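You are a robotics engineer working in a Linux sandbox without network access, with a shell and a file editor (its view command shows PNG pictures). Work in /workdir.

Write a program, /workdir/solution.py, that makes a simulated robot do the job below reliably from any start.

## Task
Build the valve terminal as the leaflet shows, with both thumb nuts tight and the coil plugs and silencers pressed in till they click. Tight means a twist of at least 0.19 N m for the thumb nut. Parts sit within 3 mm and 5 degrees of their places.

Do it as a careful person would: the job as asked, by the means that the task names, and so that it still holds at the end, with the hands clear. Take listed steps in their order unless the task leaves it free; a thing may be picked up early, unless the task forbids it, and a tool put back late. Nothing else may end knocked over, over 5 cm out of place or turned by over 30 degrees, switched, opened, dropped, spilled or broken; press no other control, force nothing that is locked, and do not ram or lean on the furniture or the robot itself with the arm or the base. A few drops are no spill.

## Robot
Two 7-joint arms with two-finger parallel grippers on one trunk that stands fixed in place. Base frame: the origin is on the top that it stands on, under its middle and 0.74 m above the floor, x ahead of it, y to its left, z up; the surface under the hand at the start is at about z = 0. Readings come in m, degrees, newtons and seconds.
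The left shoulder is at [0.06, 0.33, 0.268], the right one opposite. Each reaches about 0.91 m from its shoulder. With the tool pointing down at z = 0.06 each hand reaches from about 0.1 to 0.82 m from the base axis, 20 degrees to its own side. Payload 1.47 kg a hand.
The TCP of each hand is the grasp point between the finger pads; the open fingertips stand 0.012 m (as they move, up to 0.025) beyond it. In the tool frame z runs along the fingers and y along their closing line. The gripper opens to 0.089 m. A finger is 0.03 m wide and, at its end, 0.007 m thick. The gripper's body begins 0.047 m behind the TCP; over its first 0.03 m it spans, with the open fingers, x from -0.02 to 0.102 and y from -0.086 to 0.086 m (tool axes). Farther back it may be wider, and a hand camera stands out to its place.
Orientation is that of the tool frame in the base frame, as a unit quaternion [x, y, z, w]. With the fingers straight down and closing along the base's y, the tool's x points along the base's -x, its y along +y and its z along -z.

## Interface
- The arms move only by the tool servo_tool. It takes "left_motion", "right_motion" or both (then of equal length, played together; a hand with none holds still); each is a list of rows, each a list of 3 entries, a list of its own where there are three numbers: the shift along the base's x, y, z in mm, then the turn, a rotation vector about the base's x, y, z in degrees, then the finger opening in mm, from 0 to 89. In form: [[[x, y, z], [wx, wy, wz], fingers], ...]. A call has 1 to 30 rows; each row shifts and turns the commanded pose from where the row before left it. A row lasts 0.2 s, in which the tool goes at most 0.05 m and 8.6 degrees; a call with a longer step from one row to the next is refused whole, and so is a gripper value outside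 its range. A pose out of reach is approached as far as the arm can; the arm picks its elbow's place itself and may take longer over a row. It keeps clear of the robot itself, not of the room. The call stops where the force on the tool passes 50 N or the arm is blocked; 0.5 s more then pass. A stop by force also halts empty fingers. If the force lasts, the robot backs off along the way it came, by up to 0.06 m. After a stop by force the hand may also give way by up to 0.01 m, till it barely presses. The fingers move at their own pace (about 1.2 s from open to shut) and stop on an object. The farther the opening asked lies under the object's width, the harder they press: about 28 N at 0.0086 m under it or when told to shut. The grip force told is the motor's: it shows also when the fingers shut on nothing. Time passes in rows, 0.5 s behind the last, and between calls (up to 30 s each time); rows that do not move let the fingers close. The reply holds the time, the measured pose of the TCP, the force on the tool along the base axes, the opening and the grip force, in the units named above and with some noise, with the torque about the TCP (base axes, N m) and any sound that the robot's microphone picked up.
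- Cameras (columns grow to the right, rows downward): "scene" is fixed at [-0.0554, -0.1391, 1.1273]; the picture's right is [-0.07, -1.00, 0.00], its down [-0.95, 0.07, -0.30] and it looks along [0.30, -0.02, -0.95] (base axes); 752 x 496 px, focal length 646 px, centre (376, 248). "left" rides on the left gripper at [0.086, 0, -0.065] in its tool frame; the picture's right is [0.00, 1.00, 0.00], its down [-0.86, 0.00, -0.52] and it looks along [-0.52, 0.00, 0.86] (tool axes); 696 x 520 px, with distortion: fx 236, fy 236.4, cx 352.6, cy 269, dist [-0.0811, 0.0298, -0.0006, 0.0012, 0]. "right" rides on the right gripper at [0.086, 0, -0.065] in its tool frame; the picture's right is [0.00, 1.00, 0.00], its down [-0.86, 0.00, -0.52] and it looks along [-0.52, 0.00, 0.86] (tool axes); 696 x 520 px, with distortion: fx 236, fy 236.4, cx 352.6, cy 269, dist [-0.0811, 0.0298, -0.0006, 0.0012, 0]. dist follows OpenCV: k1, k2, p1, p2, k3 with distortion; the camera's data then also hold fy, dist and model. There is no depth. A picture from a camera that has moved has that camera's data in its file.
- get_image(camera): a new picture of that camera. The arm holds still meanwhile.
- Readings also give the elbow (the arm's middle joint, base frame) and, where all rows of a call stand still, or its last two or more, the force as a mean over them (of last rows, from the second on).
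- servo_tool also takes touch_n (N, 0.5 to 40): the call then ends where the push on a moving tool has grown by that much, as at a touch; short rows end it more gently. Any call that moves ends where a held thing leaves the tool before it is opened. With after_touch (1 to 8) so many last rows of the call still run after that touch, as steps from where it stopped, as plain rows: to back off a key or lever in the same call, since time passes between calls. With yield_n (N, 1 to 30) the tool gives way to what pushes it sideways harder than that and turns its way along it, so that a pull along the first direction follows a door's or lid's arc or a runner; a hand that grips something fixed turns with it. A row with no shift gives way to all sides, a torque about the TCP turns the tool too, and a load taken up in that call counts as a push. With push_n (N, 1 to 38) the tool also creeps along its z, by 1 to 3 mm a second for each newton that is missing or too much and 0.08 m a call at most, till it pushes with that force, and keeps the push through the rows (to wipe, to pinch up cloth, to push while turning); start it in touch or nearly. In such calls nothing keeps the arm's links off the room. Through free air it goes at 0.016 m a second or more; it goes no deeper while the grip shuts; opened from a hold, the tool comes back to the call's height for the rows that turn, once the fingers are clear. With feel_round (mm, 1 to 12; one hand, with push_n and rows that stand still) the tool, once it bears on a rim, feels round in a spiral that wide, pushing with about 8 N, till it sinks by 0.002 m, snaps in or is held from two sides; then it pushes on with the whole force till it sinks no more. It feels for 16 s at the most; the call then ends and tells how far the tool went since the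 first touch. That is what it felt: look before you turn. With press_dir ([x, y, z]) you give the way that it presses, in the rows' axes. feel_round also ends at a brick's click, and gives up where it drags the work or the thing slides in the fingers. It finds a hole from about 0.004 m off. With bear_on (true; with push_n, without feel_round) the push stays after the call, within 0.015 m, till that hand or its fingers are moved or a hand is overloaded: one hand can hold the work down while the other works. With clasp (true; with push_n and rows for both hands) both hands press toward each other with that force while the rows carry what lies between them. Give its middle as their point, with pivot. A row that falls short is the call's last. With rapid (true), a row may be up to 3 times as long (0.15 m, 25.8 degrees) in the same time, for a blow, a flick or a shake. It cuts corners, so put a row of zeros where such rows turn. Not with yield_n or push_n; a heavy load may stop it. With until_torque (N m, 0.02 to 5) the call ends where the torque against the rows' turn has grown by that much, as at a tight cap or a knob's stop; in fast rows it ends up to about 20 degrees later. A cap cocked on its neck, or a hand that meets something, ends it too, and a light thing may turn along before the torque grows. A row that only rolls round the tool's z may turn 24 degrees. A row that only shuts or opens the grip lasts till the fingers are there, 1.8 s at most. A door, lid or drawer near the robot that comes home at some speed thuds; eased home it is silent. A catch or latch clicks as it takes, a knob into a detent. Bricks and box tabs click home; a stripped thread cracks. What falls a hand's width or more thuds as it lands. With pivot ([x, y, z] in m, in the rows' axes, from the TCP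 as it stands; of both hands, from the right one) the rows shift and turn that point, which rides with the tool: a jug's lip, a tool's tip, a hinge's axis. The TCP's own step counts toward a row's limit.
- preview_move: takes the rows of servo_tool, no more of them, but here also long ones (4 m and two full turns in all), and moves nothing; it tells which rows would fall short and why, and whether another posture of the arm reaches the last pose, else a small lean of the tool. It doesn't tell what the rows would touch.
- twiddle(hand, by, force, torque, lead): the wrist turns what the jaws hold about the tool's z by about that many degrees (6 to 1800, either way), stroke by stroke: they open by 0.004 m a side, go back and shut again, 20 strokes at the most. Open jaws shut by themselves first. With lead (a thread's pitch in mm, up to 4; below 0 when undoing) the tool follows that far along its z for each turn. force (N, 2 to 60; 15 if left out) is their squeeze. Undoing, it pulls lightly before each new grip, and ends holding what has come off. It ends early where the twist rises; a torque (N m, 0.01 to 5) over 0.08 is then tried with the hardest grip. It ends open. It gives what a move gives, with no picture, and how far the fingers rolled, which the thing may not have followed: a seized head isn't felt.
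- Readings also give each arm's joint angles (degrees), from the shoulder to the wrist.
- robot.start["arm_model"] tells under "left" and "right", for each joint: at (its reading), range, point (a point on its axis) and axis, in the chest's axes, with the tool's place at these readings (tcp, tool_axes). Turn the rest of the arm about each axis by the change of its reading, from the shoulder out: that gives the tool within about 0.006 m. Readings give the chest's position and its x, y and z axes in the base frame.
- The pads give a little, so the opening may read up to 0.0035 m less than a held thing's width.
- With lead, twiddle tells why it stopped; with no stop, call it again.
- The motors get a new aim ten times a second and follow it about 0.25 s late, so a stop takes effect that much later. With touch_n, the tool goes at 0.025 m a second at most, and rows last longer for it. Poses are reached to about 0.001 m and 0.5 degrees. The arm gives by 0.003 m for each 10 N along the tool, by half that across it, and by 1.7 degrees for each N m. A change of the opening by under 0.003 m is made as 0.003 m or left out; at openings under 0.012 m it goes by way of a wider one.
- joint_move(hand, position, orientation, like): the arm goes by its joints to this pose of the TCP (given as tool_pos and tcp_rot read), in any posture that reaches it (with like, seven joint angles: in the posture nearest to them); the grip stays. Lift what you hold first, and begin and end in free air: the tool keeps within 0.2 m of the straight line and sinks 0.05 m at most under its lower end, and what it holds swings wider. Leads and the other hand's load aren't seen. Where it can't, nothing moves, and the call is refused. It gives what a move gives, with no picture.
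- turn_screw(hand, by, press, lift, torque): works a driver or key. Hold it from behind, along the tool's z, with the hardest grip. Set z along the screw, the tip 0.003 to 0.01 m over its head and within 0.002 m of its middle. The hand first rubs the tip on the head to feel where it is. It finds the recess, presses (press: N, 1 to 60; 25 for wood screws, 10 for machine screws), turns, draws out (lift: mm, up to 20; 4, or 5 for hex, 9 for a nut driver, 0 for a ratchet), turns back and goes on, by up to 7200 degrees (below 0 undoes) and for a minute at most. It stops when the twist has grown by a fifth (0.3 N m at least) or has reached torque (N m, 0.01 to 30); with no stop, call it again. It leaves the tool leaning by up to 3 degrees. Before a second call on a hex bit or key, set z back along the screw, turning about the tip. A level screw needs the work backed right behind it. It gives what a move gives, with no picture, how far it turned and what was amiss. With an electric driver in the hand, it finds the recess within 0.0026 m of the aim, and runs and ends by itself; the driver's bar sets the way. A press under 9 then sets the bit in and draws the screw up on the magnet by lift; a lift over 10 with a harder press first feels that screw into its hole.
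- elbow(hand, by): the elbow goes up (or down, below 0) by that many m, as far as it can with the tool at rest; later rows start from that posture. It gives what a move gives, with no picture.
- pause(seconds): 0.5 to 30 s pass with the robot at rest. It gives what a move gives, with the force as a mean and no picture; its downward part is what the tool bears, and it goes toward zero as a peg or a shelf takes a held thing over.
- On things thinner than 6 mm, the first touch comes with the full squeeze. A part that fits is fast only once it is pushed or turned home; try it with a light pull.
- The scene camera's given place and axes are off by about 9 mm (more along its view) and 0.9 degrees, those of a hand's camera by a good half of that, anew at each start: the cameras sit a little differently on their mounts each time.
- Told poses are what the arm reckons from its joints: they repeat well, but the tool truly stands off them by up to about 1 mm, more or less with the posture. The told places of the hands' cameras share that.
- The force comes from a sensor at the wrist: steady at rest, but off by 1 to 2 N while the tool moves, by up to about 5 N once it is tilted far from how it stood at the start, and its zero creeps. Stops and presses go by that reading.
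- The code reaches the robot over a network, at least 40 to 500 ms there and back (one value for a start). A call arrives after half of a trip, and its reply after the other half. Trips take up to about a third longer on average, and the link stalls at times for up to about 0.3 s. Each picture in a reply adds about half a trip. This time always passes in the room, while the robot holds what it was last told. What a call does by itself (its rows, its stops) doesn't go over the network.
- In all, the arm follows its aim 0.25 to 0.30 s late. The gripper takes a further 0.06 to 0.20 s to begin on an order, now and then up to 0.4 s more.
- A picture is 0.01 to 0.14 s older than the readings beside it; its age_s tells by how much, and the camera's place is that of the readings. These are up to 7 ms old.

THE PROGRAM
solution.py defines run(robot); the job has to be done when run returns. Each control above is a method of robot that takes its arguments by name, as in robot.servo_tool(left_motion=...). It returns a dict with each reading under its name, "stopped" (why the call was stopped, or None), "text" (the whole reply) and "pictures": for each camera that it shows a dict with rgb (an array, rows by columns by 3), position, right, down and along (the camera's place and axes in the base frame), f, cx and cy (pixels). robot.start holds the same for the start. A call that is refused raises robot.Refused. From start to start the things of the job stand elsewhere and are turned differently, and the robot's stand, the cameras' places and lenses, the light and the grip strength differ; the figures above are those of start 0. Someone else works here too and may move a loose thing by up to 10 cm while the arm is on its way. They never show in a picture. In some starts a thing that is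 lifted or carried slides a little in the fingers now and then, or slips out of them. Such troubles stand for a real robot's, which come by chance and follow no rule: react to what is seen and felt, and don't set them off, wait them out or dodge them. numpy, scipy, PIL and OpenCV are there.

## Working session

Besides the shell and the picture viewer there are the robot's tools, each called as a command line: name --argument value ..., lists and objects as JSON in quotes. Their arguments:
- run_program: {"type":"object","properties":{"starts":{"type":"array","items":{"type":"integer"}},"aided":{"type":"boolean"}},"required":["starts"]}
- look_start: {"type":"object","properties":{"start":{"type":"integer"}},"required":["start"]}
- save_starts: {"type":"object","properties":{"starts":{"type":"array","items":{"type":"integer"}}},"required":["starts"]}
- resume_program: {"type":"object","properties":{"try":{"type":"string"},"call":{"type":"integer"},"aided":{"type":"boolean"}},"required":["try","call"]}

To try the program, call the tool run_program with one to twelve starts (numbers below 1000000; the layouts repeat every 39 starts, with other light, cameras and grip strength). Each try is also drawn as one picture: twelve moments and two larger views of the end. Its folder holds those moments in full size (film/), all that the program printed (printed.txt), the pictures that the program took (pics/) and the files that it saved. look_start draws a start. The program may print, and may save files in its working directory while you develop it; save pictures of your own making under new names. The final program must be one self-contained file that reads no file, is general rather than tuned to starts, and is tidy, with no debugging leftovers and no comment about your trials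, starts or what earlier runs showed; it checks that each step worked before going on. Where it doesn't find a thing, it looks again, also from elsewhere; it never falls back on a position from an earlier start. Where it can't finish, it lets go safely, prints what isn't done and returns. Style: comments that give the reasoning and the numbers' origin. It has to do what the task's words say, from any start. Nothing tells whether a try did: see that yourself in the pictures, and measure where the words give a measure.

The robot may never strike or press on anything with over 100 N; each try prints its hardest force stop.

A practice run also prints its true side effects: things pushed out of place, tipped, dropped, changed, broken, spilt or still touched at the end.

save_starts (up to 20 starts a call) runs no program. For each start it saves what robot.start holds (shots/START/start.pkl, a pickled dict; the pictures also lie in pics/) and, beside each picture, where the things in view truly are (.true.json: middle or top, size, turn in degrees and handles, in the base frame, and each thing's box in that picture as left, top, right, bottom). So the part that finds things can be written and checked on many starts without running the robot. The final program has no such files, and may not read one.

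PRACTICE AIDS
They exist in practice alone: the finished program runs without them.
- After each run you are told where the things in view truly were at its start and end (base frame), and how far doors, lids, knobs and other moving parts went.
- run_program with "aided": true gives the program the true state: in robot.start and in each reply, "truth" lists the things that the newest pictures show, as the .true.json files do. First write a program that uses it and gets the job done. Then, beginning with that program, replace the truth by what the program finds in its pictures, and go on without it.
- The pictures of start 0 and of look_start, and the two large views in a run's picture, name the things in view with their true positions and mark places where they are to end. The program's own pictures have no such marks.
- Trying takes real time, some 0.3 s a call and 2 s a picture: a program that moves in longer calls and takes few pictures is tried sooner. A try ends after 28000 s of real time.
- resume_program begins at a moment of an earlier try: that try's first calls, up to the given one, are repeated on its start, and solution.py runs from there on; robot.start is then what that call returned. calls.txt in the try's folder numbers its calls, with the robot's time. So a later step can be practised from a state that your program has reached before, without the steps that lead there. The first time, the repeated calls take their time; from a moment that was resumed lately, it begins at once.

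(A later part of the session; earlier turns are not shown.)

```bash
cd /workdir; wc -l src/*.py; cat src/90_job.py
```

```text
    91 src/00_head.py
   200 src/10_shapes.py
    62 src/20_parts.py
   161 src/30_robot.py
   150 src/40_vision.py
   133 src/45_evidence.py
   277 src/50_motion.py
   113 src/55_grasps.py
   267 src/60_plans.py
    85 src/65_manifold.py
   158 src/68_reading.py
   265 src/70_lookout.py
   190 src/80_handling.py
   340 src/90_job.py
  2492 total
# ---------------------------------------------------------------- the job

# A step of the leaflet: its part's place on the manifold, and three heights over that: from which the part slides on to it,
# at which it comes to rest (a nut on the thread's start, a push fit on its catch), and under which it is safe to let go.
Step = namedtuple("Step", "name kind place depth rest safe")
BAR_FOOT, NUT_FOOT = DECK + 30, DECK + 40
# A valve that has swivelled by 4 degrees in the fingers stays 2 mm high till it is let go.
STEPS = [Step(f"{kind.name} in station {number}", kind, shift(STATIONS[number - 1], 0, DECK), 6, 0, 3.3)
         for number, kind in ((1, WHITE), (2, BLUE), (3, WHITE), (5, BLUE), (4, BLANK))]
STEPS += [Step("clamp bar", CLAMP, shift(0, STUDS[0][1], BAR_FOOT), STUD_TOP - BAR_FOOT + 1, 0, 3.5)]
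STEPS += [Step(f"{side} thumb nut", THUMB, shift(x, y, NUT_FOOT), STUD_TOP - NUT_FOOT, 6, 8.8)
          for side, (x, y) in zip(("left", "right"), STUDS)]
STEPS += [Step(f"coil plug in station {number}", COIL_PLUG, shift(STATIONS[number - 1], COIL_Y, DECK + COIL_TOP), 7.5, 4, 5.9)
          for number in (1, 2, 3, 5)]
STEPS += [Step(f"{side} silencer", MUFFLER, shift(x, y, PORT_TOP - STEM), STEM, 1.5, 8.5)
          for side, (x, y) in zip(("left", "right"), PORTS)]

PUSH_FITS = (COIL_PLUG, MUFFLER)
NUTS = [step for step in STEPS if step.kind is THUMB]
Task = namedtuple("Task", "name action step")

PITCH = 1.0  # of the M6 studs
TIGHT = 0.26  # N m: the 0.19 that the task asks for, and a third more for the wrist's reading


@functools.lru_cache(maxsize=2)
def terminal(names):
    """The manifold with the parts of these steps on it, as one shape."""
    parts = [solid._replace(centre=solid.centre + step.place[:3, 3]) for step in STEPS if step.name in names
             for solid in step.kind.shape.solids]
    return Shape("terminal", MANIFOLD.solids + parts, spacing=1.5)


class Job:
    """Goes through the leaflet's steps, and checks each."""

    def __init__(self, robot):
        self.rig = Rig(robot)
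        self.bench = Bench(self.rig)
        self.lookout = Lookout(self.bench)
        self.hands = Hands(self.lookout)
        self.fitted = {}  # the things in place, by their steps' names
        self.tasks = []
        for step in STEPS:
            self.tasks.append(Task(f"fitting the {step.name}", self.install, step))
            if step.kind in PUSH_FITS:
                self.tasks.append(Task(f"pressing in the {step.name}", self.press_home, step))
            if step.kind is THUMB:
                self.tasks.append(Task(f"running down the {step.name}", self.run_down, step))
            if step is NUTS[-1]:  # a nut tightened alone would lever the bar's other end up, so they take turns
                self.tasks += [Task(f"{verb} the {nut.name}", self.tighten, nut)
                               for verb, nut in zip(("tightening", "tightening", "retightening"), (step, *NUTS))]
        self.done = set()  # the tasks' names
        self.setbacks = Counter()

    def left(self):
        return [task for task in self.tasks if task.name not in self.done]

    def build(self):
        self.lookout.begin()
        self.lookout.survey()
        for _ in range(8):
            if self.attempt(Task("making room", self.make_room, None)):
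                break
        tries = Counter()
        while self.left():
            task = self.left()[0]
            tries[task.name] += 1
            if tries[task.name] > 30 or max(self.setbacks.values(), default=0) > 6:
                raise Setback(f"{task.name} does not succeed")
            if self.attempt(task):
                self.done.add(task.name)

    def attempt(self, task):
        """Has one go at a task, and clears up if that fails; tells whether the task is done."""
        try:
            return task.action(task.step)
        except Setback as setback:
            print(f"{task.name}: {setback}")
            self.setbacks[task.name, str(setback)] += 1
            self.hands.recover()
            return False

    def finish(self):
        """Lets go and takes both hands well away."""
        if self.bench.manifold is not None:
            self.hands.recover()
            for arm in self.rig.arms:
                with contextlib.suppress(Setback):  # an arm that finds no way stays where it is, in free air
                    arm.travel(arm.parking, self.bench.space(arm))

    # ------------------------------------------------ getting a part to its place

    def make_room(self, _):
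        """Moves one part that the growing terminal would hem in into the open; tells whether there was none."""
        bench, last = self.bench, {step.kind: index for index, step in enumerate(STEPS)}
        for thing in [thing for thing in bench.things if thing.kind in last]:
            later = [(bench.manifold @ step.place, solid) for step in STEPS[:last[thing.kind]] for solid in step.kind.shape.solids]
            near = Obstacles([(bench.manifold, SKYLINE)]).clearance(carry(thing.pose, thing.kind.spheres), 100) < 100
            if near and later and bench.hemmed_in(thing, later):
                if self.lookout.inspect(thing):
                    return False
                if self.shift(thing, bench.plan(thing, bench.manifold @ STEPS[last[thing.kind]].place, put_downs=(1,))):
                    return False
        return True

    def shift(self, thing, move):
        """Takes a part, and puts it down elsewhere unless the move fits it; tells whether there was a way.

        With no move, or only a cramped one, the part is dragged instead.
        """
        cost = move.pick.cost if move else np.inf
        if cost > CRAMPED and (drag := self.bench.plan_drag(thing)) and drag.access.cost < cost:
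            self.hands.drag(thing, drag)
            return True
        if move:
            self.hands.pick(thing, move)
            if not move.fits:
                self.hands.set_down(move.place)
        return bool(move)

    def install(self, step):
        """Makes one move towards a step; tells whether its part is in place now."""
        goal = self.bench.manifold @ step.place
        things = sorted(self.lookout.find(step.kind), key=lambda thing: length(thing.middle - goal[:3, 3]))
        for thing in things:
            if thing.unsure:
                self.lookout.inspect(thing)
                return False
            step_off = difference(goal, step.kind.twin_near(thing.pose, goal))
            # A part that was lost from sight may stand on its place after all; till it is made fast, it may lean there.
            if length(step_off[:2]) < 2.5 and -2.5 < step_off[2] < step.safe and length(step_off[3:5]) < (12 if step.rest else 3):
                return self.adopt(step, thing, step_off[2])
        # One that has fallen may lie in the others' way, and so goes first.
        fallen = [thing for thing in things if thing.studied]
        for thing, move in itertools.chain(self.choices(fallen, goal), self.choices(things, goal)):
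            if self.lookout.inspect(thing):
                return False
            if self.shift(thing, move):
                return bool(self.hands.hold) and self.insert(step)
        self.bench.barred.clear()
        for thing in things:  # it may lie otherwise than it seemed
            thing.unsure = True
        raise Setback(f"there is no way to get the {step.kind.name} to its place")

    def choices(self, things, goal):
        """Parts with their first moves towards a goal: easy ones, then ones by way of the table, then with no move at all."""
        easy = [(thing, move) for thing in things if (move := self.bench.plan(thing, goal, (0,))) and move_cost(move) < AWKWARD]
        yield from sorted(easy, key=lambda choice: move_cost(choice[1]))
        yield from ((thing, move) for thing in things if (move := self.bench.plan(thing, goal)))
        yield from ((thing, None) for thing in things if self.bench.cost_at(thing, goal) < np.inf)

    def adopt(self, step, thing, height):
        """Books a part as standing on its place, this high over its seat."""
        thing.pose, thing.fitted, thing.height = self.bench.manifold @ step.place, True, max(height, 0)
        self.fitted[step.name] = thing
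        return True

    def manifold_in(self, view, step, extra=()):
        """The manifold's pose as this picture shows it round a step's place, which cancels the errors of arm and camera."""
        shape = terminal(frozenset(self.fitted) - {step.name}).around(step.place[:3, 3], 100 + step.kind.shape.bounds.half[0])
        loose = [solid for thing in self.bench.things if not thing.fitted for solid in thing.solids]
        cover = Obstacles(view.hand(1.5) + loose + list(extra))
        prior = stiffness((0.8, 0.8, 0.5, 0.15, 0.15, 0.15))
        return fit_pose(shape, self.bench.manifold, [(view, cover)], prior, (5, 4, 3, 2, 1.5, 1.5))

    def aim(self, step):
        """The tool's pose that puts the held part in its place, from one picture that shows both."""
        hold, arm = self.hands.hold, self.hands.hold.arm
        view = arm.look()
        if hold.lost or hold.measure(view) < 0.3:
            raise Setback(f"the {step.kind.name} does not sit well in the fingers")
        manifold = self.manifold_in(view, step, [(view.tool @ hold.pose, solid) for solid in hold.shape.solids])
        tool = manifold @ inverse(self.bench.manifold) @ hold.move.place.pose @ inverse(hold.pose)
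        # The planned pose has room; one that makes up for a slide may not.
        way = np.array([raised(tool, height) for height in (0, 8, 16, 30)])
        if (self.bench.space(arm).for_hand(way, hand_spheres(hold.move.grasp.width)).min() < -1
                or length(difference(tool, hold.move.place.pose @ hold.move.grasp.tool)[3:]) > 20):
            raise Setback(f"the {step.kind.name} has slid too far in the fingers")
        return tool

    def insert(self, step):
        """Takes the held part to its place and makes it fast there."""
        hands, hold, arm = self.hands, self.hands.hold, self.hands.hold.arm
        self.rig.heard = ""
        hands.carry_to(hold.move.place)
        tool = self.aim(step)
        arm.go(raised(tool, max(LIFT, step.depth + 12)), touch_n=8)
        for _ in range(3):
            arm.go(raised(tool, step.depth + 8), touch_n=8, rest=1)
            tool = self.aim(step)
            arm.go(raised(tool, step.depth + 3), touch_n=8, rest=1)
            if self.seat(step, arm, tool):
                break
            if hold.lost:
                raise Setback(f"the {step.kind.name} slipped")
            arm.servo(raised(arm.aim, step.depth + 8 + tool[2, 3] - arm.aim[2, 3]), pace=8)
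        else:
            raise Setback(f"the {step.kind.name} does not go in")
        thing = hands.let_go(hold.move.place.opening)
        self.adopt(step, thing, arm.tool[2, 3] - tool[2, 3])
        if step.kind is THUMB:  # at once, since it only balances on the stud's tip
            self.spin(step, arm, tool)
        hands.withdraw(arm)
        if step.kind not in PUSH_FITS and abs(self.locate(step, arm)) > step.safe:  # a push fit is checked as it is pressed
            self.lose(step)
        return True

    def seat(self, step, arm, tool):
        """Lowers the part by touch and feels for its way in if it stands on a rim; tells whether it came to rest."""
        unloaded = arm.force
        arm.servo(raised(arm.aim, -step.depth - 8), pace=2, touch_n=5)
        if arm.tool[2, 3] - tool[2, 3] > step.rest + 1.5 and not self.hands.hold.lost:
            arm.servo(rest=3, push_n=8, feel_round=3, press_dir=[0, 0, -1])
            arm.relax(unloaded)
        off = (arm.tool - tool)[:3, 3]
        return "snap" in self.rig.heard or (not self.hands.hold.lost and length(off[:2]) < 7 and -3 < off[2] < step.safe)

    def locate(self, step, arm):
        """Looks for a part that was let go on its place; gives how high it stands above its seat."""
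        view, thing = arm.look(), self.fitted[step.name]
        place = self.manifold_in(view, step) @ step.place
        guesses = [raised(place, height) for height in np.arange(0, step.depth + 2, 3)]
        for prior in stiffness((0.3, 0.3, 3, 0.5, 0.5, 0.5)), ON_PLACE:  # the less play it is given sideways, the truer its height
            pose, backing = best_fit(view, step.kind.shape, guesses, self.lookout.cover(view, thing, 1), prior)
            if backing > 0.45:
                thing.height = pose[2, 3] - place[2, 3]
                return thing.height
        self.lose(step)

    def lose(self, step):
        """Takes back a step whose part is not where it should be, so that the place is studied."""
        thing = self.fitted.pop(step.name)
        self.done -= {task.name for task in self.tasks if task.step is step}
        thing.pose, thing.fitted, thing.sharpness, thing.unsure = raised(thing.pose, thing.height), False, np.inf, True
        self.lookout.miss(step.kind, thing.middle)
        raise Setback(f"the {step.kind.name} is not seen on its place")

    # ------------------------------------------------ the nuts

    def twiddle(self, arm, degrees, **options):
        reply = self.rig.call("twiddle", hand=arm.side, by=degrees, force=15, lead=PITCH * np.sign(degrees), **options)
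        arm.aim, arm.asked = arm.tool, arm.opening
        return reply

    def grip_nut(self, arm, tool, height):
        """Brings the open fingers round a nut, however the wrist is rolled."""
        arm.go(shift(*(tool[:3, 3] + height * Z - arm.aim[:3, 3])) @ arm.aim, pace=5, touch_n=8, rest=1)

    def spin(self, step, arm, tool):
        """Turns a nut down its stud till it is just clear of the bar."""
        for _ in range(6):
            height = self.locate(step, arm)
            if height < 0.9:
                return
            self.grip_nut(arm, tool, height)
            if self.twiddle(arm, max(90, 360 * min(height - 0.3, 4) / PITCH))["stopped"] and height < 5:
                return

    def come_over(self, step, grasps, gap):
        """Brings a hand plumb over a part on its place; gives the arm and the tool's pose for one of these grasps."""
        bench, thing = self.bench, self.fitted[step.name]
        spaces = {arm: bench.space(arm, thing, parked=True) for arm in self.rig.arms}
        options = [(access.cost + grasp.cost + 20 * arm.parked, arm, grasp, access) for arm in spaces for grasp in grasps
                   if (access := bench.access(arm, spaces[arm], step.kind, grasp, thing.pose[None], (gap,)))]
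        if not options:
            bench.barred.clear()
            raise Setback("neither hand gets at it")
        _, arm, grasp, access = min(options, key=lambda option: option[0])
        self.hands.approach(arm, access, access.pose @ grasp.tool)
        tool = self.manifold_in(arm.look(), step, thing.solids) @ step.place @ grasp.tool
        with self.bench.barring(arm, tool):
            arm.go(raised(tool, LIFT), touch_n=8)
        return arm, tool

    def come_to_nut(self, step):
        return self.come_over(step, [THUMB.fitting[0]._replace(tool=twin @ THUMB.fitting[0].tool) for twin in THUMB.twins[::3]], 6)

    def run_down(self, step):
        """Spins a nut down that was found again half way."""
        if self.fitted[step.name].height > 1.5:
            arm, tool = self.come_to_nut(step)
            self.grip_nut(arm, tool, self.fitted[step.name].height)
            self.spin(step, arm, tool)
            self.hands.withdraw(arm)
            if self.locate(step, arm) > 2.5:
                raise Setback("it does not go down its stud")
        return True

    def tighten(self, step):
        arm, tool = self.come_to_nut(step)
        stalls = 0
        for _ in range(5):
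            self.grip_nut(arm, tool, 1)
            reply = self.twiddle(arm, 720, torque=TIGHT)
            # It is tight once a fresh grip meets the whole torque at once, or a second grip meets it too.
            if "rose to the torque" in (reply["stopped"] or ""):
                stalls += 1 + (reply["fingers rolled"] < 45)
            if stalls > 1:
                self.hands.withdraw(arm)
                return True
        raise Setback("it does not get tight")

    # ------------------------------------------------ the push fits

    def press_home(self, step):
        """Presses a plug or silencer in with the shut fingertips, which unlike a grip leave it free to line itself up."""
        top = 2 * step.kind.shape.middle
        arm, tool = self.come_over(step, pinch(top, -Z, X, 0) + pinch(top, -Z, Y, 0), 0)
        for force in (22, 26, 31, 36):  # push fits take up to 30 N
            # The fingertips have to meet its top between these heights.
            if arm.servo(raised(tool, step.safe + 3), pace=3, touch_n=6) or not arm.servo(raised(tool, -7), pace=2, touch_n=3):
                self.lose(step)
            arm.servo(rest=8, push_n=force, press_dir=[0, 0, -1], yield_n=2)
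            home = "snap" in self.rig.heard  # a click as the push eases off is worth one more push
            arm.servo(rest=8, push_n=2, press_dir=[0, 0, -1])
            if home:
                break
        height = arm.tool[2, 3] - tool[2, 3]
        self.hands.withdraw(arm)
        if height < (2.5 if "snap" in self.rig.heard else 1.5):
            return True
        # It has jammed askew; a squeeze from either side sets it upright.
        for closing in X, Y:
            arm, tool = self.come_over(step, pinch(top - 14 * Z, -Z, closing, step.kind.fitting[0].width), 3)
            arm.go(raised(tool, height), pace=5, touch_n=8, rest=1)
            opening = arm.asked
            arm.grip(0)
            arm.grip(opening)
            self.hands.withdraw(arm)
        raise Setback(f"it stays {height:.1f} mm high")


def run(robot):
    job = Job(robot)
    try:
        job.build()
    except Setback as setback:
        print(f"Stopped: {setback}. Not done: {', '.join(task.name for task in job.left())}.")
    job.finish()
```

```bash
cd /workdir; cat src/80_handling.py
```

```text
# ---------------------------------------------------------------- picking up and putting down

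class Hold:
    """A part between an arm's fingers, with its pose in the tool's frame."""

    def __init__(self, thing, move):
        self.thing, self.move, self.arm, self.shape = thing, move, move.arm, thing.kind.shape
        # Closing, the fingers centre the part and square it up; along their faces it stays as it lay.
        to_middle = shift(*self.shape.middle)
        planned = inverse(move.grasp.tool) @ to_middle
        step = difference(planned, inverse(self.arm.tool) @ thing.pose @ to_middle) * (1, 0, 1, 0, 1, 0)
        self.pose = moved(planned, step) @ inverse(to_middle)

    @property
    def lost(self):
        return self.arm.opening < self.move.grasp.width - 4.5  # the pads give by up to 3.5

    def measure(self, view):
        """Finds the part in the fingers, where it may have slid downward and outward, and gives its edges' support."""
        cover, slide = Obstacles(view.hand(0)), unit(view.tool[:3, 2] - Z)
        axes = frame(np.cross(view.tool[:3, 1], slide), view.tool[:3, 1], slide, 0 * Z)
        # The camera lies in the plane that a part can swivel in, so only the long bar shows a swivel.
        swivels = (0, -4, 4) if self.thing.kind is CLAMP else (0,)
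        # Sideways it may seem as far off as the arm stands off its told pose.
        guesses = [shift(*(slid * slide)) @ view.tool @ shift(y=aside) @ turn(angle * Y) @ self.pose
                   for slid in (0, 2, 4.5) for angle in swivels for aside in (0, -1.2, 1.2)]
        fits = [best_fit(view, self.shape, some, cover, stiffness((0.05, 0.5, 0.5, 0.1, 0.05 + max(swivels), 0.1), axes))
                for some in (guesses[:3], guesses)]
        pose, backing = fits[int(fits[1][1] > fits[0][1] + 0.1)]
        if self.thing.kind is CLAMP:  # how far along it the fingers are shows only at the hole and the end under the camera
            hole = min((np.array([x, 0, 10]) for x, _ in STUDS), key=lambda hole: length(apply(pose, hole) - view.eye))
            guesses = [pose @ shift(along) for along in sorted(np.linspace(-6, 6, 9), key=abs)]
            better, share = best_fit(view, BAR.around(hole, 14), guesses, cover, stiffness((2, 0.3, 0.01, 0.01, 0.01, 0.01), pose))
            if share > 0.88 and view.shows(view.pixels(apply(pose, hole)), 20):  # the long edges alone make two thirds
                pose = better
        self.pose = inverse(view.tool) @ pose
        self.arm.load = carry(self.pose, self.thing.kind.spheres)
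        return backing


class Hands:
    """Takes parts from the table and puts them back on it."""

    def __init__(self, lookout):
        self.lookout, self.bench = lookout, lookout.bench
        self.hold = None

    def look_again(self, arm, thing):
        """Finds a part anew in this arm's picture, and gives it as it now lies; it has to be about where it was."""
        view = arm.look()
        if thing.studied and self.lookout.confirm(view, thing):
            return thing
        thing.sharpness = 0
        self.lookout.observe(view)
        near = [other for other in self.bench.loose(thing.kind) if length(other.middle - thing.middle) < 20]
        if not near:
            raise Setback(f"the {thing.kind.name} is no longer there")
        return min(near, key=lambda other: length(other.middle - thing.middle))

    def approach(self, arm, access, tool):
        """Takes an empty hand over a pose of the tool."""
        with self.bench.barring(arm, tool):
            self.bench.send(arm, access.joints, access.opening)

    def pick(self, thing, move):
        """Takes a part and lifts it into free air."""
        bench, arm, kind, grasp = self.bench, move.arm, thing.kind, move.grasp
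        self.approach(arm, move.pick, move.pick.pose @ grasp.tool)
        thing = self.look_again(arm, thing)
        pose = kind.twin_near(thing.pose, move.pick.pose)
        access = bench.access(arm, bench.space(arm, thing), kind, grasp, pose[None], PICK_GAPS)
        if access is None or thing.gap_to(move.pick.pose)[1] > 20:
            raise Setback(f"the {kind.name} lies otherwise than it seemed")
        move, tool = move._replace(pick=access), pose @ grasp.tool
        if access.opening != move.pick.opening or abs(arm.asked - access.opening) > 0.5:
            arm.grip(access.opening)
        thing.sharpness, thing.unsure = 0, True  # should this fail, the part is to be read anew and studied
        with bench.barring(arm, tool):
            arm.go(access.hover)
            arm.go(raised(tool, LIFT), touch_n=8)
            arm.go(tool, pace=5, touch_n=8, rest=1)

        # Someone may have moved it meanwhile; if not, this closest look tells best how it will sit in the fingers.
        thing.pose = pose
        if not self.lookout.confirm(arm.look(), thing):
            raise Setback(f"the {kind.name} is not between the fingers")
        arm.grip(0)
        if abs(arm.opening - grasp.width + 1.5) > 3:
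            arm.grip(access.opening)
            raise Setback(f"the fingers did not close on the {kind.name} as they should")
        bench.things.remove(thing)
        self.hold = Hold(thing, move)
        arm.load = carry(self.hold.pose, kind.spheres)
        arm.go(raised(tool, LIFT), pace=12)
        arm.go(access.hover, pace=15)

    def carry_to(self, access):
        hold = self.hold
        try:
            self.bench.send(hold.arm, access.joints)
        except Setback:
            if not hold.lost:
                self.bench.barred.append((hold.arm.side, access.pose @ hold.move.grasp.tool))
            raise

    def let_go(self, opening):
        """Opens the fingers, and gives the part as it stays behind."""
        hold, self.hold = self.hold, None
        thing, hold.arm.load = Thing(hold.thing.kind, hold.arm.tool @ hold.pose), NO_LOAD
        self.bench.things.append(thing)
        hold.arm.grip(opening)
        return thing

    def set_down(self, access):
        """Puts the held part on the table, by touch."""
        hold, arm = self.hold, self.hold.arm
        self.carry_to(access)
        hold.measure(arm.look())
        # However the part sits in the fingers now, the hand keeps its planned tilt and only stops higher or lower.
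        tool = access.pose @ hold.move.grasp.tool
        planned, held = (apply(pose, hold.shape.edge_points)[:, 2].min() for pose in (access.pose, tool @ hold.pose))
        tool = raised(tool, max(planned - held, -1))
        arm.go(raised(tool, LIFT), touch_n=8)
        if not arm.servo(raised(tool, 6), pace=5, touch_n=5):  # a part that has swivelled far touches sooner
            arm.servo(raised(tool, -3), pace=1.5, touch_n=3)
        if hold.lost:
            raise Setback(f"the {hold.thing.kind.name} slipped")
        thing = self.let_go(access.opening)
        if (flat := laid_flat(thing.kind, thing.pose)) is not None:  # let go, it settles
            thing.pose = flat
        self.lookout.upset.add(thing.kind)
        self.withdraw(arm)
        self.lookout.observe(arm.look())

    def drag(self, thing, drag):
        """Slides a part over the table, pressing on it with the shut fingertips, whose pads grip better than the table does."""
        arm, was = drag.arm, thing.middle
        self.approach(arm, drag.access, drag.access.pose)
        thing = self.look_again(arm, thing)
        if length(thing.middle - was) > 4:
            raise Setback(f"the {thing.kind.name} lies otherwise than it seemed")
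        tool = shift(*(thing.middle - was)) @ drag.access.pose
        with self.bench.barring(arm, tool):
            arm.go(raised(tool, drag.lift), touch_n=8)
            arm.go(raised(tool, 5), pace=5, touch_n=8)
        self.bench.dragged.append((thing.middle, drag.way))
        push, stretches = max(1, arm.force[2] + 5), round(length(drag.way) / 10)
        arm.servo(raised(tool, -8), pace=1.5, touch_n=3)
        level = arm.tool[2, 3]
        arm.servo(rest=2, push_n=push, press_dir=[0, 0, -1])
        for _ in range(stretches):
            stopped = arm.servo(shift(*drag.way / stretches) @ arm.aim, pace=3, touch_n=15, push_n=push, press_dir=[0, 0, -1])
            if stopped or abs(arm.tool[2, 3] - level) > 4:  # the part tumbles, or the fingertips have left it
                break
        thing.pose, thing.sharpness = shift(*((arm.tool - tool)[:3, 3] * (1, 1, 0))) @ thing.pose, 0
        self.lookout.upset.add(thing.kind)
        self.withdraw(arm)
        self.lookout.observe(arm.look())

    def withdraw(self, arm):
        """Takes a hand up into free air. Close to its own body the robot may refuse the plumb way, but not a slanting one."""
        space, hand = self.bench.space(arm), hand_spheres(arm.opening)
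        if space.for_hand(arm.tool[None], np.vstack([hand, arm.load]), FLOOR - MARGIN)[0] <= MARGIN:
            overhung = space.body.clearance(carry(raised(arm.aim, LIFT), hand)) < 0
            arm.servo(raised(arm.aim, LOW_LIFT if overhung else LIFT), pace=12, touch_n=15)
            for hover in itertools.chain(space.ways_up(arm.aim, hand, arm.load), [raised(arm.aim, 70)]):
                if not arm.servo(hover, touch_n=10):
                    break

    def recover(self):
        """After a setback: puts down what is still held, frees the hands, and looks at where it happened."""
        hold = self.hold
        if hold and not hold.lost:
            self.withdraw(hold.arm)
            for access in self.bench.lodgings(hold.thing, hold.move):
                with contextlib.suppress(Setback):
                    self.set_down(access)
                if not self.hold or hold.lost:
                    break
                self.withdraw(hold.arm)
            else:  # no way anywhere: down to whatever lies below, so that nothing falls
                hold.arm.servo(raised(hold.arm.aim, -hold.arm.aim[2, 3]), pace=3, touch_n=4)
                self.let_go(hold.arm.opening + 6).unsure = True
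        if self.hold:
            self.lookout.miss(hold.thing.kind, np.minimum(hold.arm.tool[:3, 3], (np.inf, np.inf, 60)))
            self.hold, hold.arm.load = None, NO_LOAD
        for arm in self.bench.rig.arms:
            if not arm.parked:
                self.withdraw(arm)
                self.lookout.observe(arm.look())
```

```bash
cd /workdir; cat src/70_lookout.py src/45_evidence.py
```

```text
# ---------------------------------------------------------------- looking about

Viewpoint = namedtuple("Viewpoint", "cost arm joints tool")
Clue = namedtuple("Clue", "weight kind point")  # a place worth studying for a missing part
GRID = np.stack(np.meshgrid(np.arange(-600.0, 601, 20), np.arange(-370.0, 401, 20), [8.0]), -1)[:, :, 0]  # over the table


class Lookout:
    """Takes the pictures, and keeps what the bench knows in step with them."""

    def __init__(self, bench):
        self.bench, self.rig = bench, bench.rig
        self.sightings, self.sheets, self.latest = [], [], None
        self.upset = set()  # kinds of which a part may have fallen over
        self.clues, self.followed, self.last_loss = [], [], 0 * Z
        self.doubt = np.ones(GRID.shape[:2])  # how much it is worth looking at each cell of the grid

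    def viewpoints(self, arm, point, height, ahead):
        """From all round, easy postures with the fingers down that have a point this far below and ahead of the camera."""
        space, mount = self.bench.space(arm, parked=True), arm.camera.told_mount
        place = shift(-ahead, 0, height) @ DOWN @ shift(*-mount[:3, 3])
        tools = np.array([shift(*point) @ turn(yaw * Z) @ place for yaw in range(0, 360, 30)])
        found = []
        for tool in tools[space.for_hand(tools, hand_spheres(WIDEST), FLOOR - MARGIN) > MARGIN + 2]:
            eye = (tool @ mount)[:3, 3]
            if not any(solids.hide(eye, point[None])[0] for solids in (space.room, space.column)):
                joints, cost = arm.reach([tool], space) or (None, np.inf)
                if cost < AWKWARD:  # the arm that is out already saves parking it
                    found.append(Viewpoint(cost + 10 * (not self.rig.other(arm).parked), arm, joints, tool))
        return found

    def visit(self, options, cost=lambda option: option.cost):
        """Takes a picture from the best viewpoint that the arm gets to; gives the view, or None."""
        for option in sorted(options, key=cost)[:4]:
            try:
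                self.bench.send(option.arm, option.joints, opening=WIDEST)
                return option.arm.look()
            except Setback:
                continue
        return None

    # ------------------------------------------------ the fixed scene

    def sight(self, view):
        """Measures the manifold in a picture and adjusts it, and the cameras, to all measures so far."""
        if sighting := sight_manifold(view, self.bench.manifold):
            self.sightings.append(sighting)
            self.bench.manifold = calibrate([arm.camera for arm in self.rig.arms], self.sightings)

    def begin(self):
        """Finds the manifold, has each camera see it from all sides to learn where that camera sits, and reads these views."""
        bench, views = self.bench, [arm.view_of(self.rig.robot.start) for arm in self.rig.arms]
        for view in views:
            self.sight(view)
        if bench.manifold is None:
            self.seek_manifold()
        bench.fixtures = [(bench.manifold, solid) for solid in SURROUNDINGS]
        bench.fixtures += [(bench.manifold @ pose, solid) for pose, solid in LEAFLET_ZONE]
        for arm in self.rig.arms:
            arm.choose_parking(bench.space(arm, parked=True))
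        for arm in self.rig.arms[::-1]:
            options = [option for x in (-45, 45) for option in self.viewpoints(arm, apply(bench.manifold, (x, 0, 45)), 210, 100)]
            for _ in range(7):
                if sum(sighting.view.camera is arm.camera for sighting in self.sightings) > 3:
                    break
                taken = np.array([view.tool for view in views if view.camera is arm.camera])

                def sameness(option):
                    steps = difference(taken, np.broadcast_to(option.tool, taken.shape))
                    return option.cost - (0.1 * length(steps[:, :2]).clip(0, 150) + 0.6 * length(steps[:, 3:]).clip(0, 70)).min()

                if view := self.visit(options, sameness):
                    views.append(view)
                    self.sight(view)
        self.find_leaflet(views)
        for view in views[2:]:
            self.observe(view)

    def seek_manifold(self):
        """Looks for the manifold from well above the leaflet, over the middle of each arm's reach."""
        for arm, y, yaw in itertools.product(self.rig.arms, (0, 150, -150), (0, 40, -40)):
            tool = shift(300, y, 400) @ turn(yaw * Z) @ DOWN
            posture = arm.reach([tool], self.bench.space(arm, parked=True))
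            if view := posture and self.visit([Viewpoint(posture.cost, arm, posture.joints, tool)]):
                self.sight(view)
            if self.bench.manifold is not None:
                return
        raise Setback("the manifold is nowhere to be seen")

    def find_leaflet(self, views):
        """Fits the leaflet to where paper hides the table, and keeps the arms off its true place from then on."""
        bench, samples = self.bench, []
        for view in views:
            evidence = self.evidence(view, [])
            pixels = np.flatnonzero(evidence.colours == TABLE_TOP)[::17]
            gains = evidence.gain(evidence.coarse_tones.reshape(-1, 3)[pixels], LIGHT, TABLE_TOP)
            samples.append((view.eye, evidence.rays[pixels], gains))

        def paper(values):
            tents = [Obstacles(leaflet(pose)[1:]) for pose in bench.manifold @ planar(values)]
            return np.array([sum(gains[tent.cast(eye, rays)[1] >= 0].sum() for eye, rays, gains in samples) for tent in tents])

        guesses = np.array(list(itertools.product(range(-150, 151, 60), range(165, 320, 25), range(-16, 17, 8))), float)
        best, _ = climb(paper, guesses, np.array([210, 100]), steps=(10, 6, 4, 3, 2, 1))
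        self.sheets = leaflet(bench.manifold @ planar(best[None])[0], grown=8)
        bench.fixtures = [(bench.manifold, solid) for solid in SURROUNDINGS] + self.sheets

    # ------------------------------------------------ the parts

    def scene(self, things):
        """What a camera has before it besides its own hand, the table first: the fixed scene, the robot, and these things."""
        posed = [(self.bench.manifold, solid) for solid in [TABLE] + MANIFOLD.solids] + self.sheets
        return posed + self.bench.body + [solid for thing in things for solid in thing.solids]

    def evidence(self, view, things):
        return Evidence(view, self.scene(things) + view.hand(2.5))

    def cover(self, view, thing, grown):
        """All that may hide a part in a picture."""
        return Obstacles(self.scene(other for other in self.bench.things if other is not thing) + view.hand(grown))

    def covered(self, camera, tool, opening=WIDEST):
        """Which cells of the grid a camera sees from this pose of its hand, near enough to be sure of a plug."""
        eye, cells = tool @ camera.mount, apply(self.bench.manifold, GRID.reshape(-1, 3))
        seen = camera.shows(camera.pixels(apply(inverse(eye), cells)), 15) & (length(cells - eye[:3, 3]) < 450)
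        cover = Obstacles(self.scene(self.bench.things) + hand_in_view(tool, opening, 2.5))
        seen[seen] = ~cover.hide(eye[:3, 3], cells[seen], grown=3)
        return seen.reshape(GRID.shape[:2])

    def observe(self, view):
        """Reads a picture: a part that it gainsays, or shows much better than before, is found anew."""
        things, self.latest = self.bench.things, view
        evidence, doubted = self.evidence(view, [thing for thing in things if thing.fitted]), {}
        for thing in sorted((thing for thing in things if not thing.fitted), key=lambda thing: length(thing.middle - view.eye)):
            seen = evidence.appraise(thing.kind.shape, thing.pose)
            judged = seen.share > 0.4 and length(thing.middle - view.eye) < FARTHEST - 60
            if judged and (seen.fit < 0.1 or seen.sharpness > 1.25 * thing.sharpness):
                doubted[thing] = seen.fit
            else:
                evidence.paint(thing.solids)
        wanted = {kind for kind in KINDS if sum(thing.kind is kind and thing.fitted for thing in things) < kind.count}
        fresh = detect(evidence, wanted, self.upset, doubted)
        taken = Obstacles(solid for thing in fresh for solid in thing.solids)
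        for thing, fit in doubted.items():
            if fit < 0 or taken.clearance(carry(thing.pose, thing.kind.spheres)) < -3:
                things.remove(thing)
                self.suspect(thing.middle, 0.3 * (fit < 0))
        for thing in fresh:
            same = [old for old in doubted if old.kind is thing.kind and np.less(thing.gap_to(old.pose), (6, 20)).all()]
            thing.unsure = same[0].unsure if same else thing.kind in self.upset
        things += fresh
        for kind in KINDS:  # where there seem to be too many, the least sure are old places or illusions
            ranked = sorted((thing for thing in things if thing.kind is kind),
                            key=lambda thing: -thing.trust - 9 * thing.fitted - 4 * thing.studied - 0.5 * (thing in fresh))
            for thing in ranked[kind.count:]:
                things.remove(thing)
        self.doubt[self.covered(view.camera, view.tool, view.opening)] *= 0.15
        for kind in filter(self.bench.missing, self.upset):
            for area, patch in evidence.patches([TELLTALE[kind]], anywhere=True):
                point = view.eye + unit(evidence.rays[patch].mean(0)) * (np.median(evidence.depth.ravel()[patch]) - 15)
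                self.clues.append(Clue(min(area, 400) / (100 + length(point - self.last_loss)), kind, point))

    def confirm(self, view, thing):
        """Whether a picture shows a part within a few mm of where it is thought to be; its pose is refined on the way."""
        return refine(view, thing, self.cover(view, thing, 0), stiffness((1.5, 1.5, 0.3, 0.2, 0.2, 3))) > 0.33

    def miss(self, kind, point):
        """Notes that a part was lost at a point; falling, it may have pushed others."""
        for thing in self.bench.things:
            if length(thing.middle - point) < 200 and not thing.studied:
                thing.sharpness = 0
        self.upset.add(kind)
        self.suspect(point, 3)
        self.clues, self.followed, self.last_loss = [Clue(0, kind, point)], [], point

    def suspect(self, point, weight=1.0):
        """Makes the next search begin round this point."""
        self.doubt += weight * np.exp(-0.5 * (length((apply(self.bench.manifold, GRID) - point)[..., :2]) / 90) ** 2)

    def search(self):
        """Takes and reads one more picture, of the part of the table that is most in doubt."""
        bench, cells = self.bench, apply(self.bench.manifold, GRID)
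        body = Obstacles(self.scene(bench.things)[1:])
        free = body.clearance(np.dstack([cells, np.zeros(cells.shape[:2])])[..., None, :]) > 8
        # Parts are laid out within reach, and seldom behind the leaflet or at the table's rim.
        worth = free * np.exp(-(length(GRID[..., :2] / (560, 330)) / 1.1) ** 4)
        for _ in range(8):
            most = cv2.GaussianBlur(self.doubt * worth, (0, 0), 3) * free
            point = cells.reshape(-1, 3)[most.argmax()]
            options = [option for arm in self.rig.arms for height, ahead in ((250, 70), (230, 210))
                       for option in self.viewpoints(arm, point, height, ahead)]
            stake = (self.doubt * worth * (length(cells - point) < 300)).sum()
            view = self.visit(options, lambda option: option.cost
                              - 80 * (self.doubt * worth)[self.covered(option.arm.camera, option.tool)].sum() / stake)
            self.doubt[length(cells - point) < 70] *= 0.3
            if view:
                return self.observe(view)
        raise Setback("the arms find no place to look from")

    def survey(self):
        """Looks about till the whole kit is known, so that no hand comes down on a part unseen."""
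        for _ in range(10):
            if any(map(self.bench.missing, KINDS)):
                self.search()

    def find(self, kind):
        """The loose parts of a kind; one that is missing is searched for first, as it may lie in the way."""
        for count in range(32):
            if not self.bench.missing(kind):
                break
            if count == 7:  # the terminal itself has the best hiding places
                self.upset.add(kind)
                self.clues += [Clue(0, kind, apply(self.bench.manifold, (x, 0, 70))) for x in (0, -130, 130)]
            clues = [clue for clue in self.clues
                     if clue.kind is kind and all(length(clue.point - point) > 45 for point in self.followed)]
            if clues and count % 2 == 0:
                self.followed.append(max(clues, key=lambda clue: clue.weight).point)
                self.study(kind, self.followed[-1])
            else:
                self.search()
        if not self.bench.loose(kind):
            raise Setback(f"no {kind.name} is to be found")
        return self.bench.loose(kind)

    def study(self, kind, point):
        """Takes pictures of a point from three sides, and finds the part of a kind that is missing or unsure there."""
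        options = [option for arm in self.rig.arms for height, ahead in ((165, 70), (160, 135), (240, 120))
                   for option in self.viewpoints(arm, point, height, ahead)]
        views, close = [], [self.latest] if length(self.latest.eye - point) < 200 else []

        def sameness(option):
            line = (option.tool @ option.arm.camera.mount)[:3, 3] - point
            apart = min([length(unit(line) - unit(view.eye - point)) for view in views] + [0.9])
            return option.cost + 0.15 * length(line) - 80 * apart + 15 * bool(views and option.arm.camera is not views[-1].camera)

        for _ in range(3):
            if view := self.visit(options, sameness):
                views.append(view)
                self.observe(view)
        # What single pictures have made of it gives way to what they show together.
        guesses = [thing for thing in self.bench.loose(kind) if thing.unsure and length((thing.middle - point)[:2]) < 60]
        guess = min(guesses, key=lambda thing: length(thing.middle - point), default=None)
        others = [thing for thing in self.bench.things if thing is not guess]
        if views and (guess or self.bench.missing(kind)):
            evidences = [self.evidence(view, others) for view in views + close]
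            places = [self.bench.manifold @ step.place for step in STEPS if step.kind is kind]
            if found := reconstruct(evidences, kind, guess.middle if guess else point, places):
                self.bench.things[:] = others + [found]
        if guess:
            guess.sharpness, guess.unsure = 0, False

    def inspect(self, thing):
        """Looks closely at a part that is unsure, or was only seen from afar; tells whether it did."""
        point = np.append(thing.middle[:2], apply(thing.pose, thing.kind.shape.edge_points)[:, 2].max() + 3)
        if thing.unsure:
            self.study(thing.kind, point)
            return True
        if thing.sharpness > 0.7 or thing.inspected:
            return False
        thing.inspected = True
        for height, ahead in ((165, 70), (190, 150), (260, 60)):
            if view := self.visit([option for arm in self.rig.arms for option in self.viewpoints(arm, point, height, ahead)]):
                self.observe(view)
                return True
        return False
# ---------------------------------------------------------------- telling things by their colours

SHADES = np.array(list(PALETTE.values()), np.float32)
TABLE_TOP, LIGHT, BRASS, GLINT = (list(PALETTE).index(name) for name in ("table", "light", "brass", "glint"))
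STRAY = 1.5  # the density of colours that belong to no material, such as a blurred edge's; the materials' peak at 10 to 900
FARTHEST = 560.0  # from there a plug is seven pixels wide

# How a picture bears out a pose: the fit of its colours from -1 to 1, the share of it that shows,
# and how sharply it is seen (pixels per mm, marked down if partly hidden).
Appraisal = namedtuple("Appraisal", "fit share sharpness")


def density(tones, colours):
    """How common these tones (two chroma axes and log brightness) are on these materials."""
    hue, hue_scatter, dim, dim_saturation, bright, bright_saturation, scatter = np.moveaxis(SHADES[colours], -1, 0)
    cosine, sine = np.cos(np.radians(hue)), np.sin(np.radians(hue))
    u, v, light = np.moveaxis(tones, -1, 0)
    within = np.clip(light, dim, bright)
    saturation = dim_saturation + (within - dim) * ((bright_saturation - dim_saturation) / (bright - dim))
    off = (((v * cosine - u * sine) / hue_scatter) ** 2 + ((u * cosine + v * sine - saturation) / scatter) ** 2
           + ((light - within) / 0.12) ** 2)
    return (1 + off / 6) ** -5 / (2 * np.pi * hue_scatter * scatter * (bright - dim))


class Evidence:
    """A picture read against the known scene, which is drawn at half size: how far off each pixel is, and how well explained."""

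    def __init__(self, view, posed):
        self.view, self.posed, self.masks = view, [], {}
        self.rays = view.camera.coarse_rays @ view.pose[:3, :3].T
        self.shape = tuple(view.size[::-1] // 2)
        self.depth, self.colours = np.full(self.shape, np.inf), np.full(self.shape, -1)
        self.paint(posed)
        small = cv2.resize(view.rgb, self.shape[::-1], interpolation=cv2.INTER_AREA)
        table = small[(self.colours == TABLE_TOP) & (self.depth < 600)]
        if len(table) > 4000 or view.camera.table_colour is None:
            view.camera.table_colour = np.median(table if len(table) else small.reshape(-1, 3), axis=0)
        # Against a true grey, the table's beige has 7 % more red and 13 % less blue than green.
        rgb = (view.rgb + 6) * (np.float32([1.07, 1, 0.87]) / (view.camera.table_colour + 6))
        light = rgb.mean(2, keepdims=True)
        self.tones = np.dstack([rgb / light @ np.float32([[0.816, 0], [-0.408, 0.707], [-0.408, -0.707]]), np.log(light)])
        self.coarse_tones = cv2.resize(self.tones, self.shape[::-1], interpolation=cv2.INTER_AREA)

    def paint(self, posed):
        """Draws more solids into the known scene."""
        self.posed += posed
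        depth, struck = Obstacles(posed).cast(self.view.eye, self.rays)
        colours = np.array([list(PALETTE).index(solid.colour) if solid.colour else -1 for _, solid in posed] + [-1])
        nearer = depth.reshape(self.shape) < self.depth
        self.depth[nearer], self.colours[nearer] = depth.reshape(self.shape)[nearer], colours[struck].reshape(self.shape)[nearer]

    @staticmethod
    def gain(tones, colours, known):
        """From -1 to 1, how much better a material explains a tone than the known one; 0 where none is known."""
        new, old = density(tones, colours), density(tones, known)
        new = new + 0.5 * density(tones, GLINT) * (colours == BRASS)  # brass mirrors the lamp
        return (new - old - 0.3 * STRAY) / (new + old + STRAY) * (known >= 0)

    def judge(self, points, colours):
        """For points in the camera's frame: whether the picture can tell, and the gain of these materials there."""
        pixels = self.view.camera.pixels(points)
        column, row = np.clip(pixels + 0.5, 0, self.view.size - 1).astype(int).T
        known = self.colours[row // 2, column // 2]
        judged = self.view.shows(pixels) & (length(points) < self.depth[row // 2, column // 2] + 4) & (known >= 0)
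        return judged, judged * self.gain(self.tones[row, column], colours, known)

    def weigh(self, shape, poses):
        """For a stack of a shape's poses, in pixels: what each explains, what of it can be judged, and all of it."""
        relative = (inverse(self.view.pose) @ poses).astype(np.float32)
        facing = shape.facing(-(relative[:, None, :3, 3] @ relative[:, :3, :3])[:, 0])
        which, sample = np.nonzero(facing)
        points = apply(relative, shape.face_points)[which, sample].astype(np.float32)
        judged, gains = self.judge(points, shape.face_colours[sample])
        areas = facing[which, sample] * self.view.camera.focal[0] ** 2 / length(points) ** 3
        return [np.bincount(which, areas * share, len(poses)) for share in (gains, judged, 1)]

    def appraise(self, shape, pose):
        explained, judged, whole = (area[0] for area in self.weigh(shape, pose[None]))
        share = judged / max(whole, 1)
        return Appraisal(explained / max(judged, 1), share, self.view.scale(apply(pose, shape.middle)) * share ** 2)

    def patches(self, colours, anywhere=False):
        """The patches on the table, or anywhere, that one of these materials explains far better: their areas and pixels."""
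        found = np.zeros(self.shape, np.uint8)
        for colour in map(list(PALETTE).index, colours):
            ground = (self.colours >= 0) & (self.colours != colour) if anywhere else self.colours == TABLE_TOP
            # Round each known outline lies a fringe of blur, and of what the drawing misses.
            ground = cv2.erode(np.uint8(ground & (self.depth < FARTHEST)), np.ones((3, 3))) > 0
            if (colour, anywhere) not in self.masks:
                self.masks[colour, anywhere] = np.zeros(self.shape, bool)
                self.masks[colour, anywhere][ground] = self.gain(self.coarse_tones[ground], colour, self.colours[ground]) > 0.5
            found |= self.masks[colour, anywhere] & ground
        labels = cv2.connectedComponents(cv2.morphologyEx(found, cv2.MORPH_OPEN, np.ones((2, 2))))[1].ravel()
        camera = self.view.camera
        sides = 2 * self.depth.ravel().clip(0, FARTHEST) * camera.coarse_rays[:, 2] ** 1.5 / camera.focal[0]
        return [(area, np.flatnonzero(labels == k)) for k, area in enumerate(np.bincount(labels, sides ** 2)) if k and area > 50]


def planar(values):
    """A stack of poses from rows of x, y and a turn about z."""
    poses = np.tile(np.eye(4), (len(values), 1, 1))
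    cosine, sine = np.cos(np.radians(values[:, 2])), np.sin(np.radians(values[:, 2]))
    poses[:, :2, 3], poses[:, 0, 0], poses[:, 0, 1], poses[:, 1, 0], poses[:, 1, 1] = values[:, :2], cosine, -sine, sine, cosine
    return poses


def spatial(values):
    """A stack of poses from rows that go on, after those of planar(), with a tilt about x and y and with z."""
    poses = planar(values)
    poses[:, :3, :3] = Rotation.from_rotvec(values[:, 3:] * (1, 1, 0), degrees=True).as_matrix() @ poses[:, :3, :3]
    poses[:, 2, 3] = values[:, 5]
    return poses


def climb(merit, values, half, steps=(3, 2.2, 1.7, 1.2, 0.9, 0.7), flips=False):
    """Breeds planar or spatial rows towards the highest merit, for a shape of these half sizes; gives the best and its merit."""
    chance, spread = np.random.default_rng(0), np.r_[np.sqrt(half[:2] / half[:2].min()), [60 / length(half)] * 3, 1]
    merits = merit(values)
    for step in steps:
        best = np.argsort(-merits)[:12]
        parents, (first, second, third) = values[best], chance.integers(len(best), size=(3, 70))
        # The difference of two good rows points along the ridge that they lie on; a flip tries the shape's other ways round.
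        between = parents[second] - parents[third]
        between[:, 2] = (between[:, 2] + 45) % 90 - 45
        children = parents[first // 2] + between * chance.random((70, 1))
        noise = chance.normal(0, step * spread[:values.shape[1]], children.shape)
        noise[:, :3] = (planar(children)[:, :3, :3] @ noise[:, :3, None])[..., 0]
        children += noise
        if flips:
            children[:9] = np.repeat(parents[:3], 3, 0)
            children[:9, 2] += np.tile([90, 180, 270], 3)
        values, merits = np.vstack([parents, children]), np.append(merits[best], merit(children))
    return values[merits.argmax()], merits.max()
```

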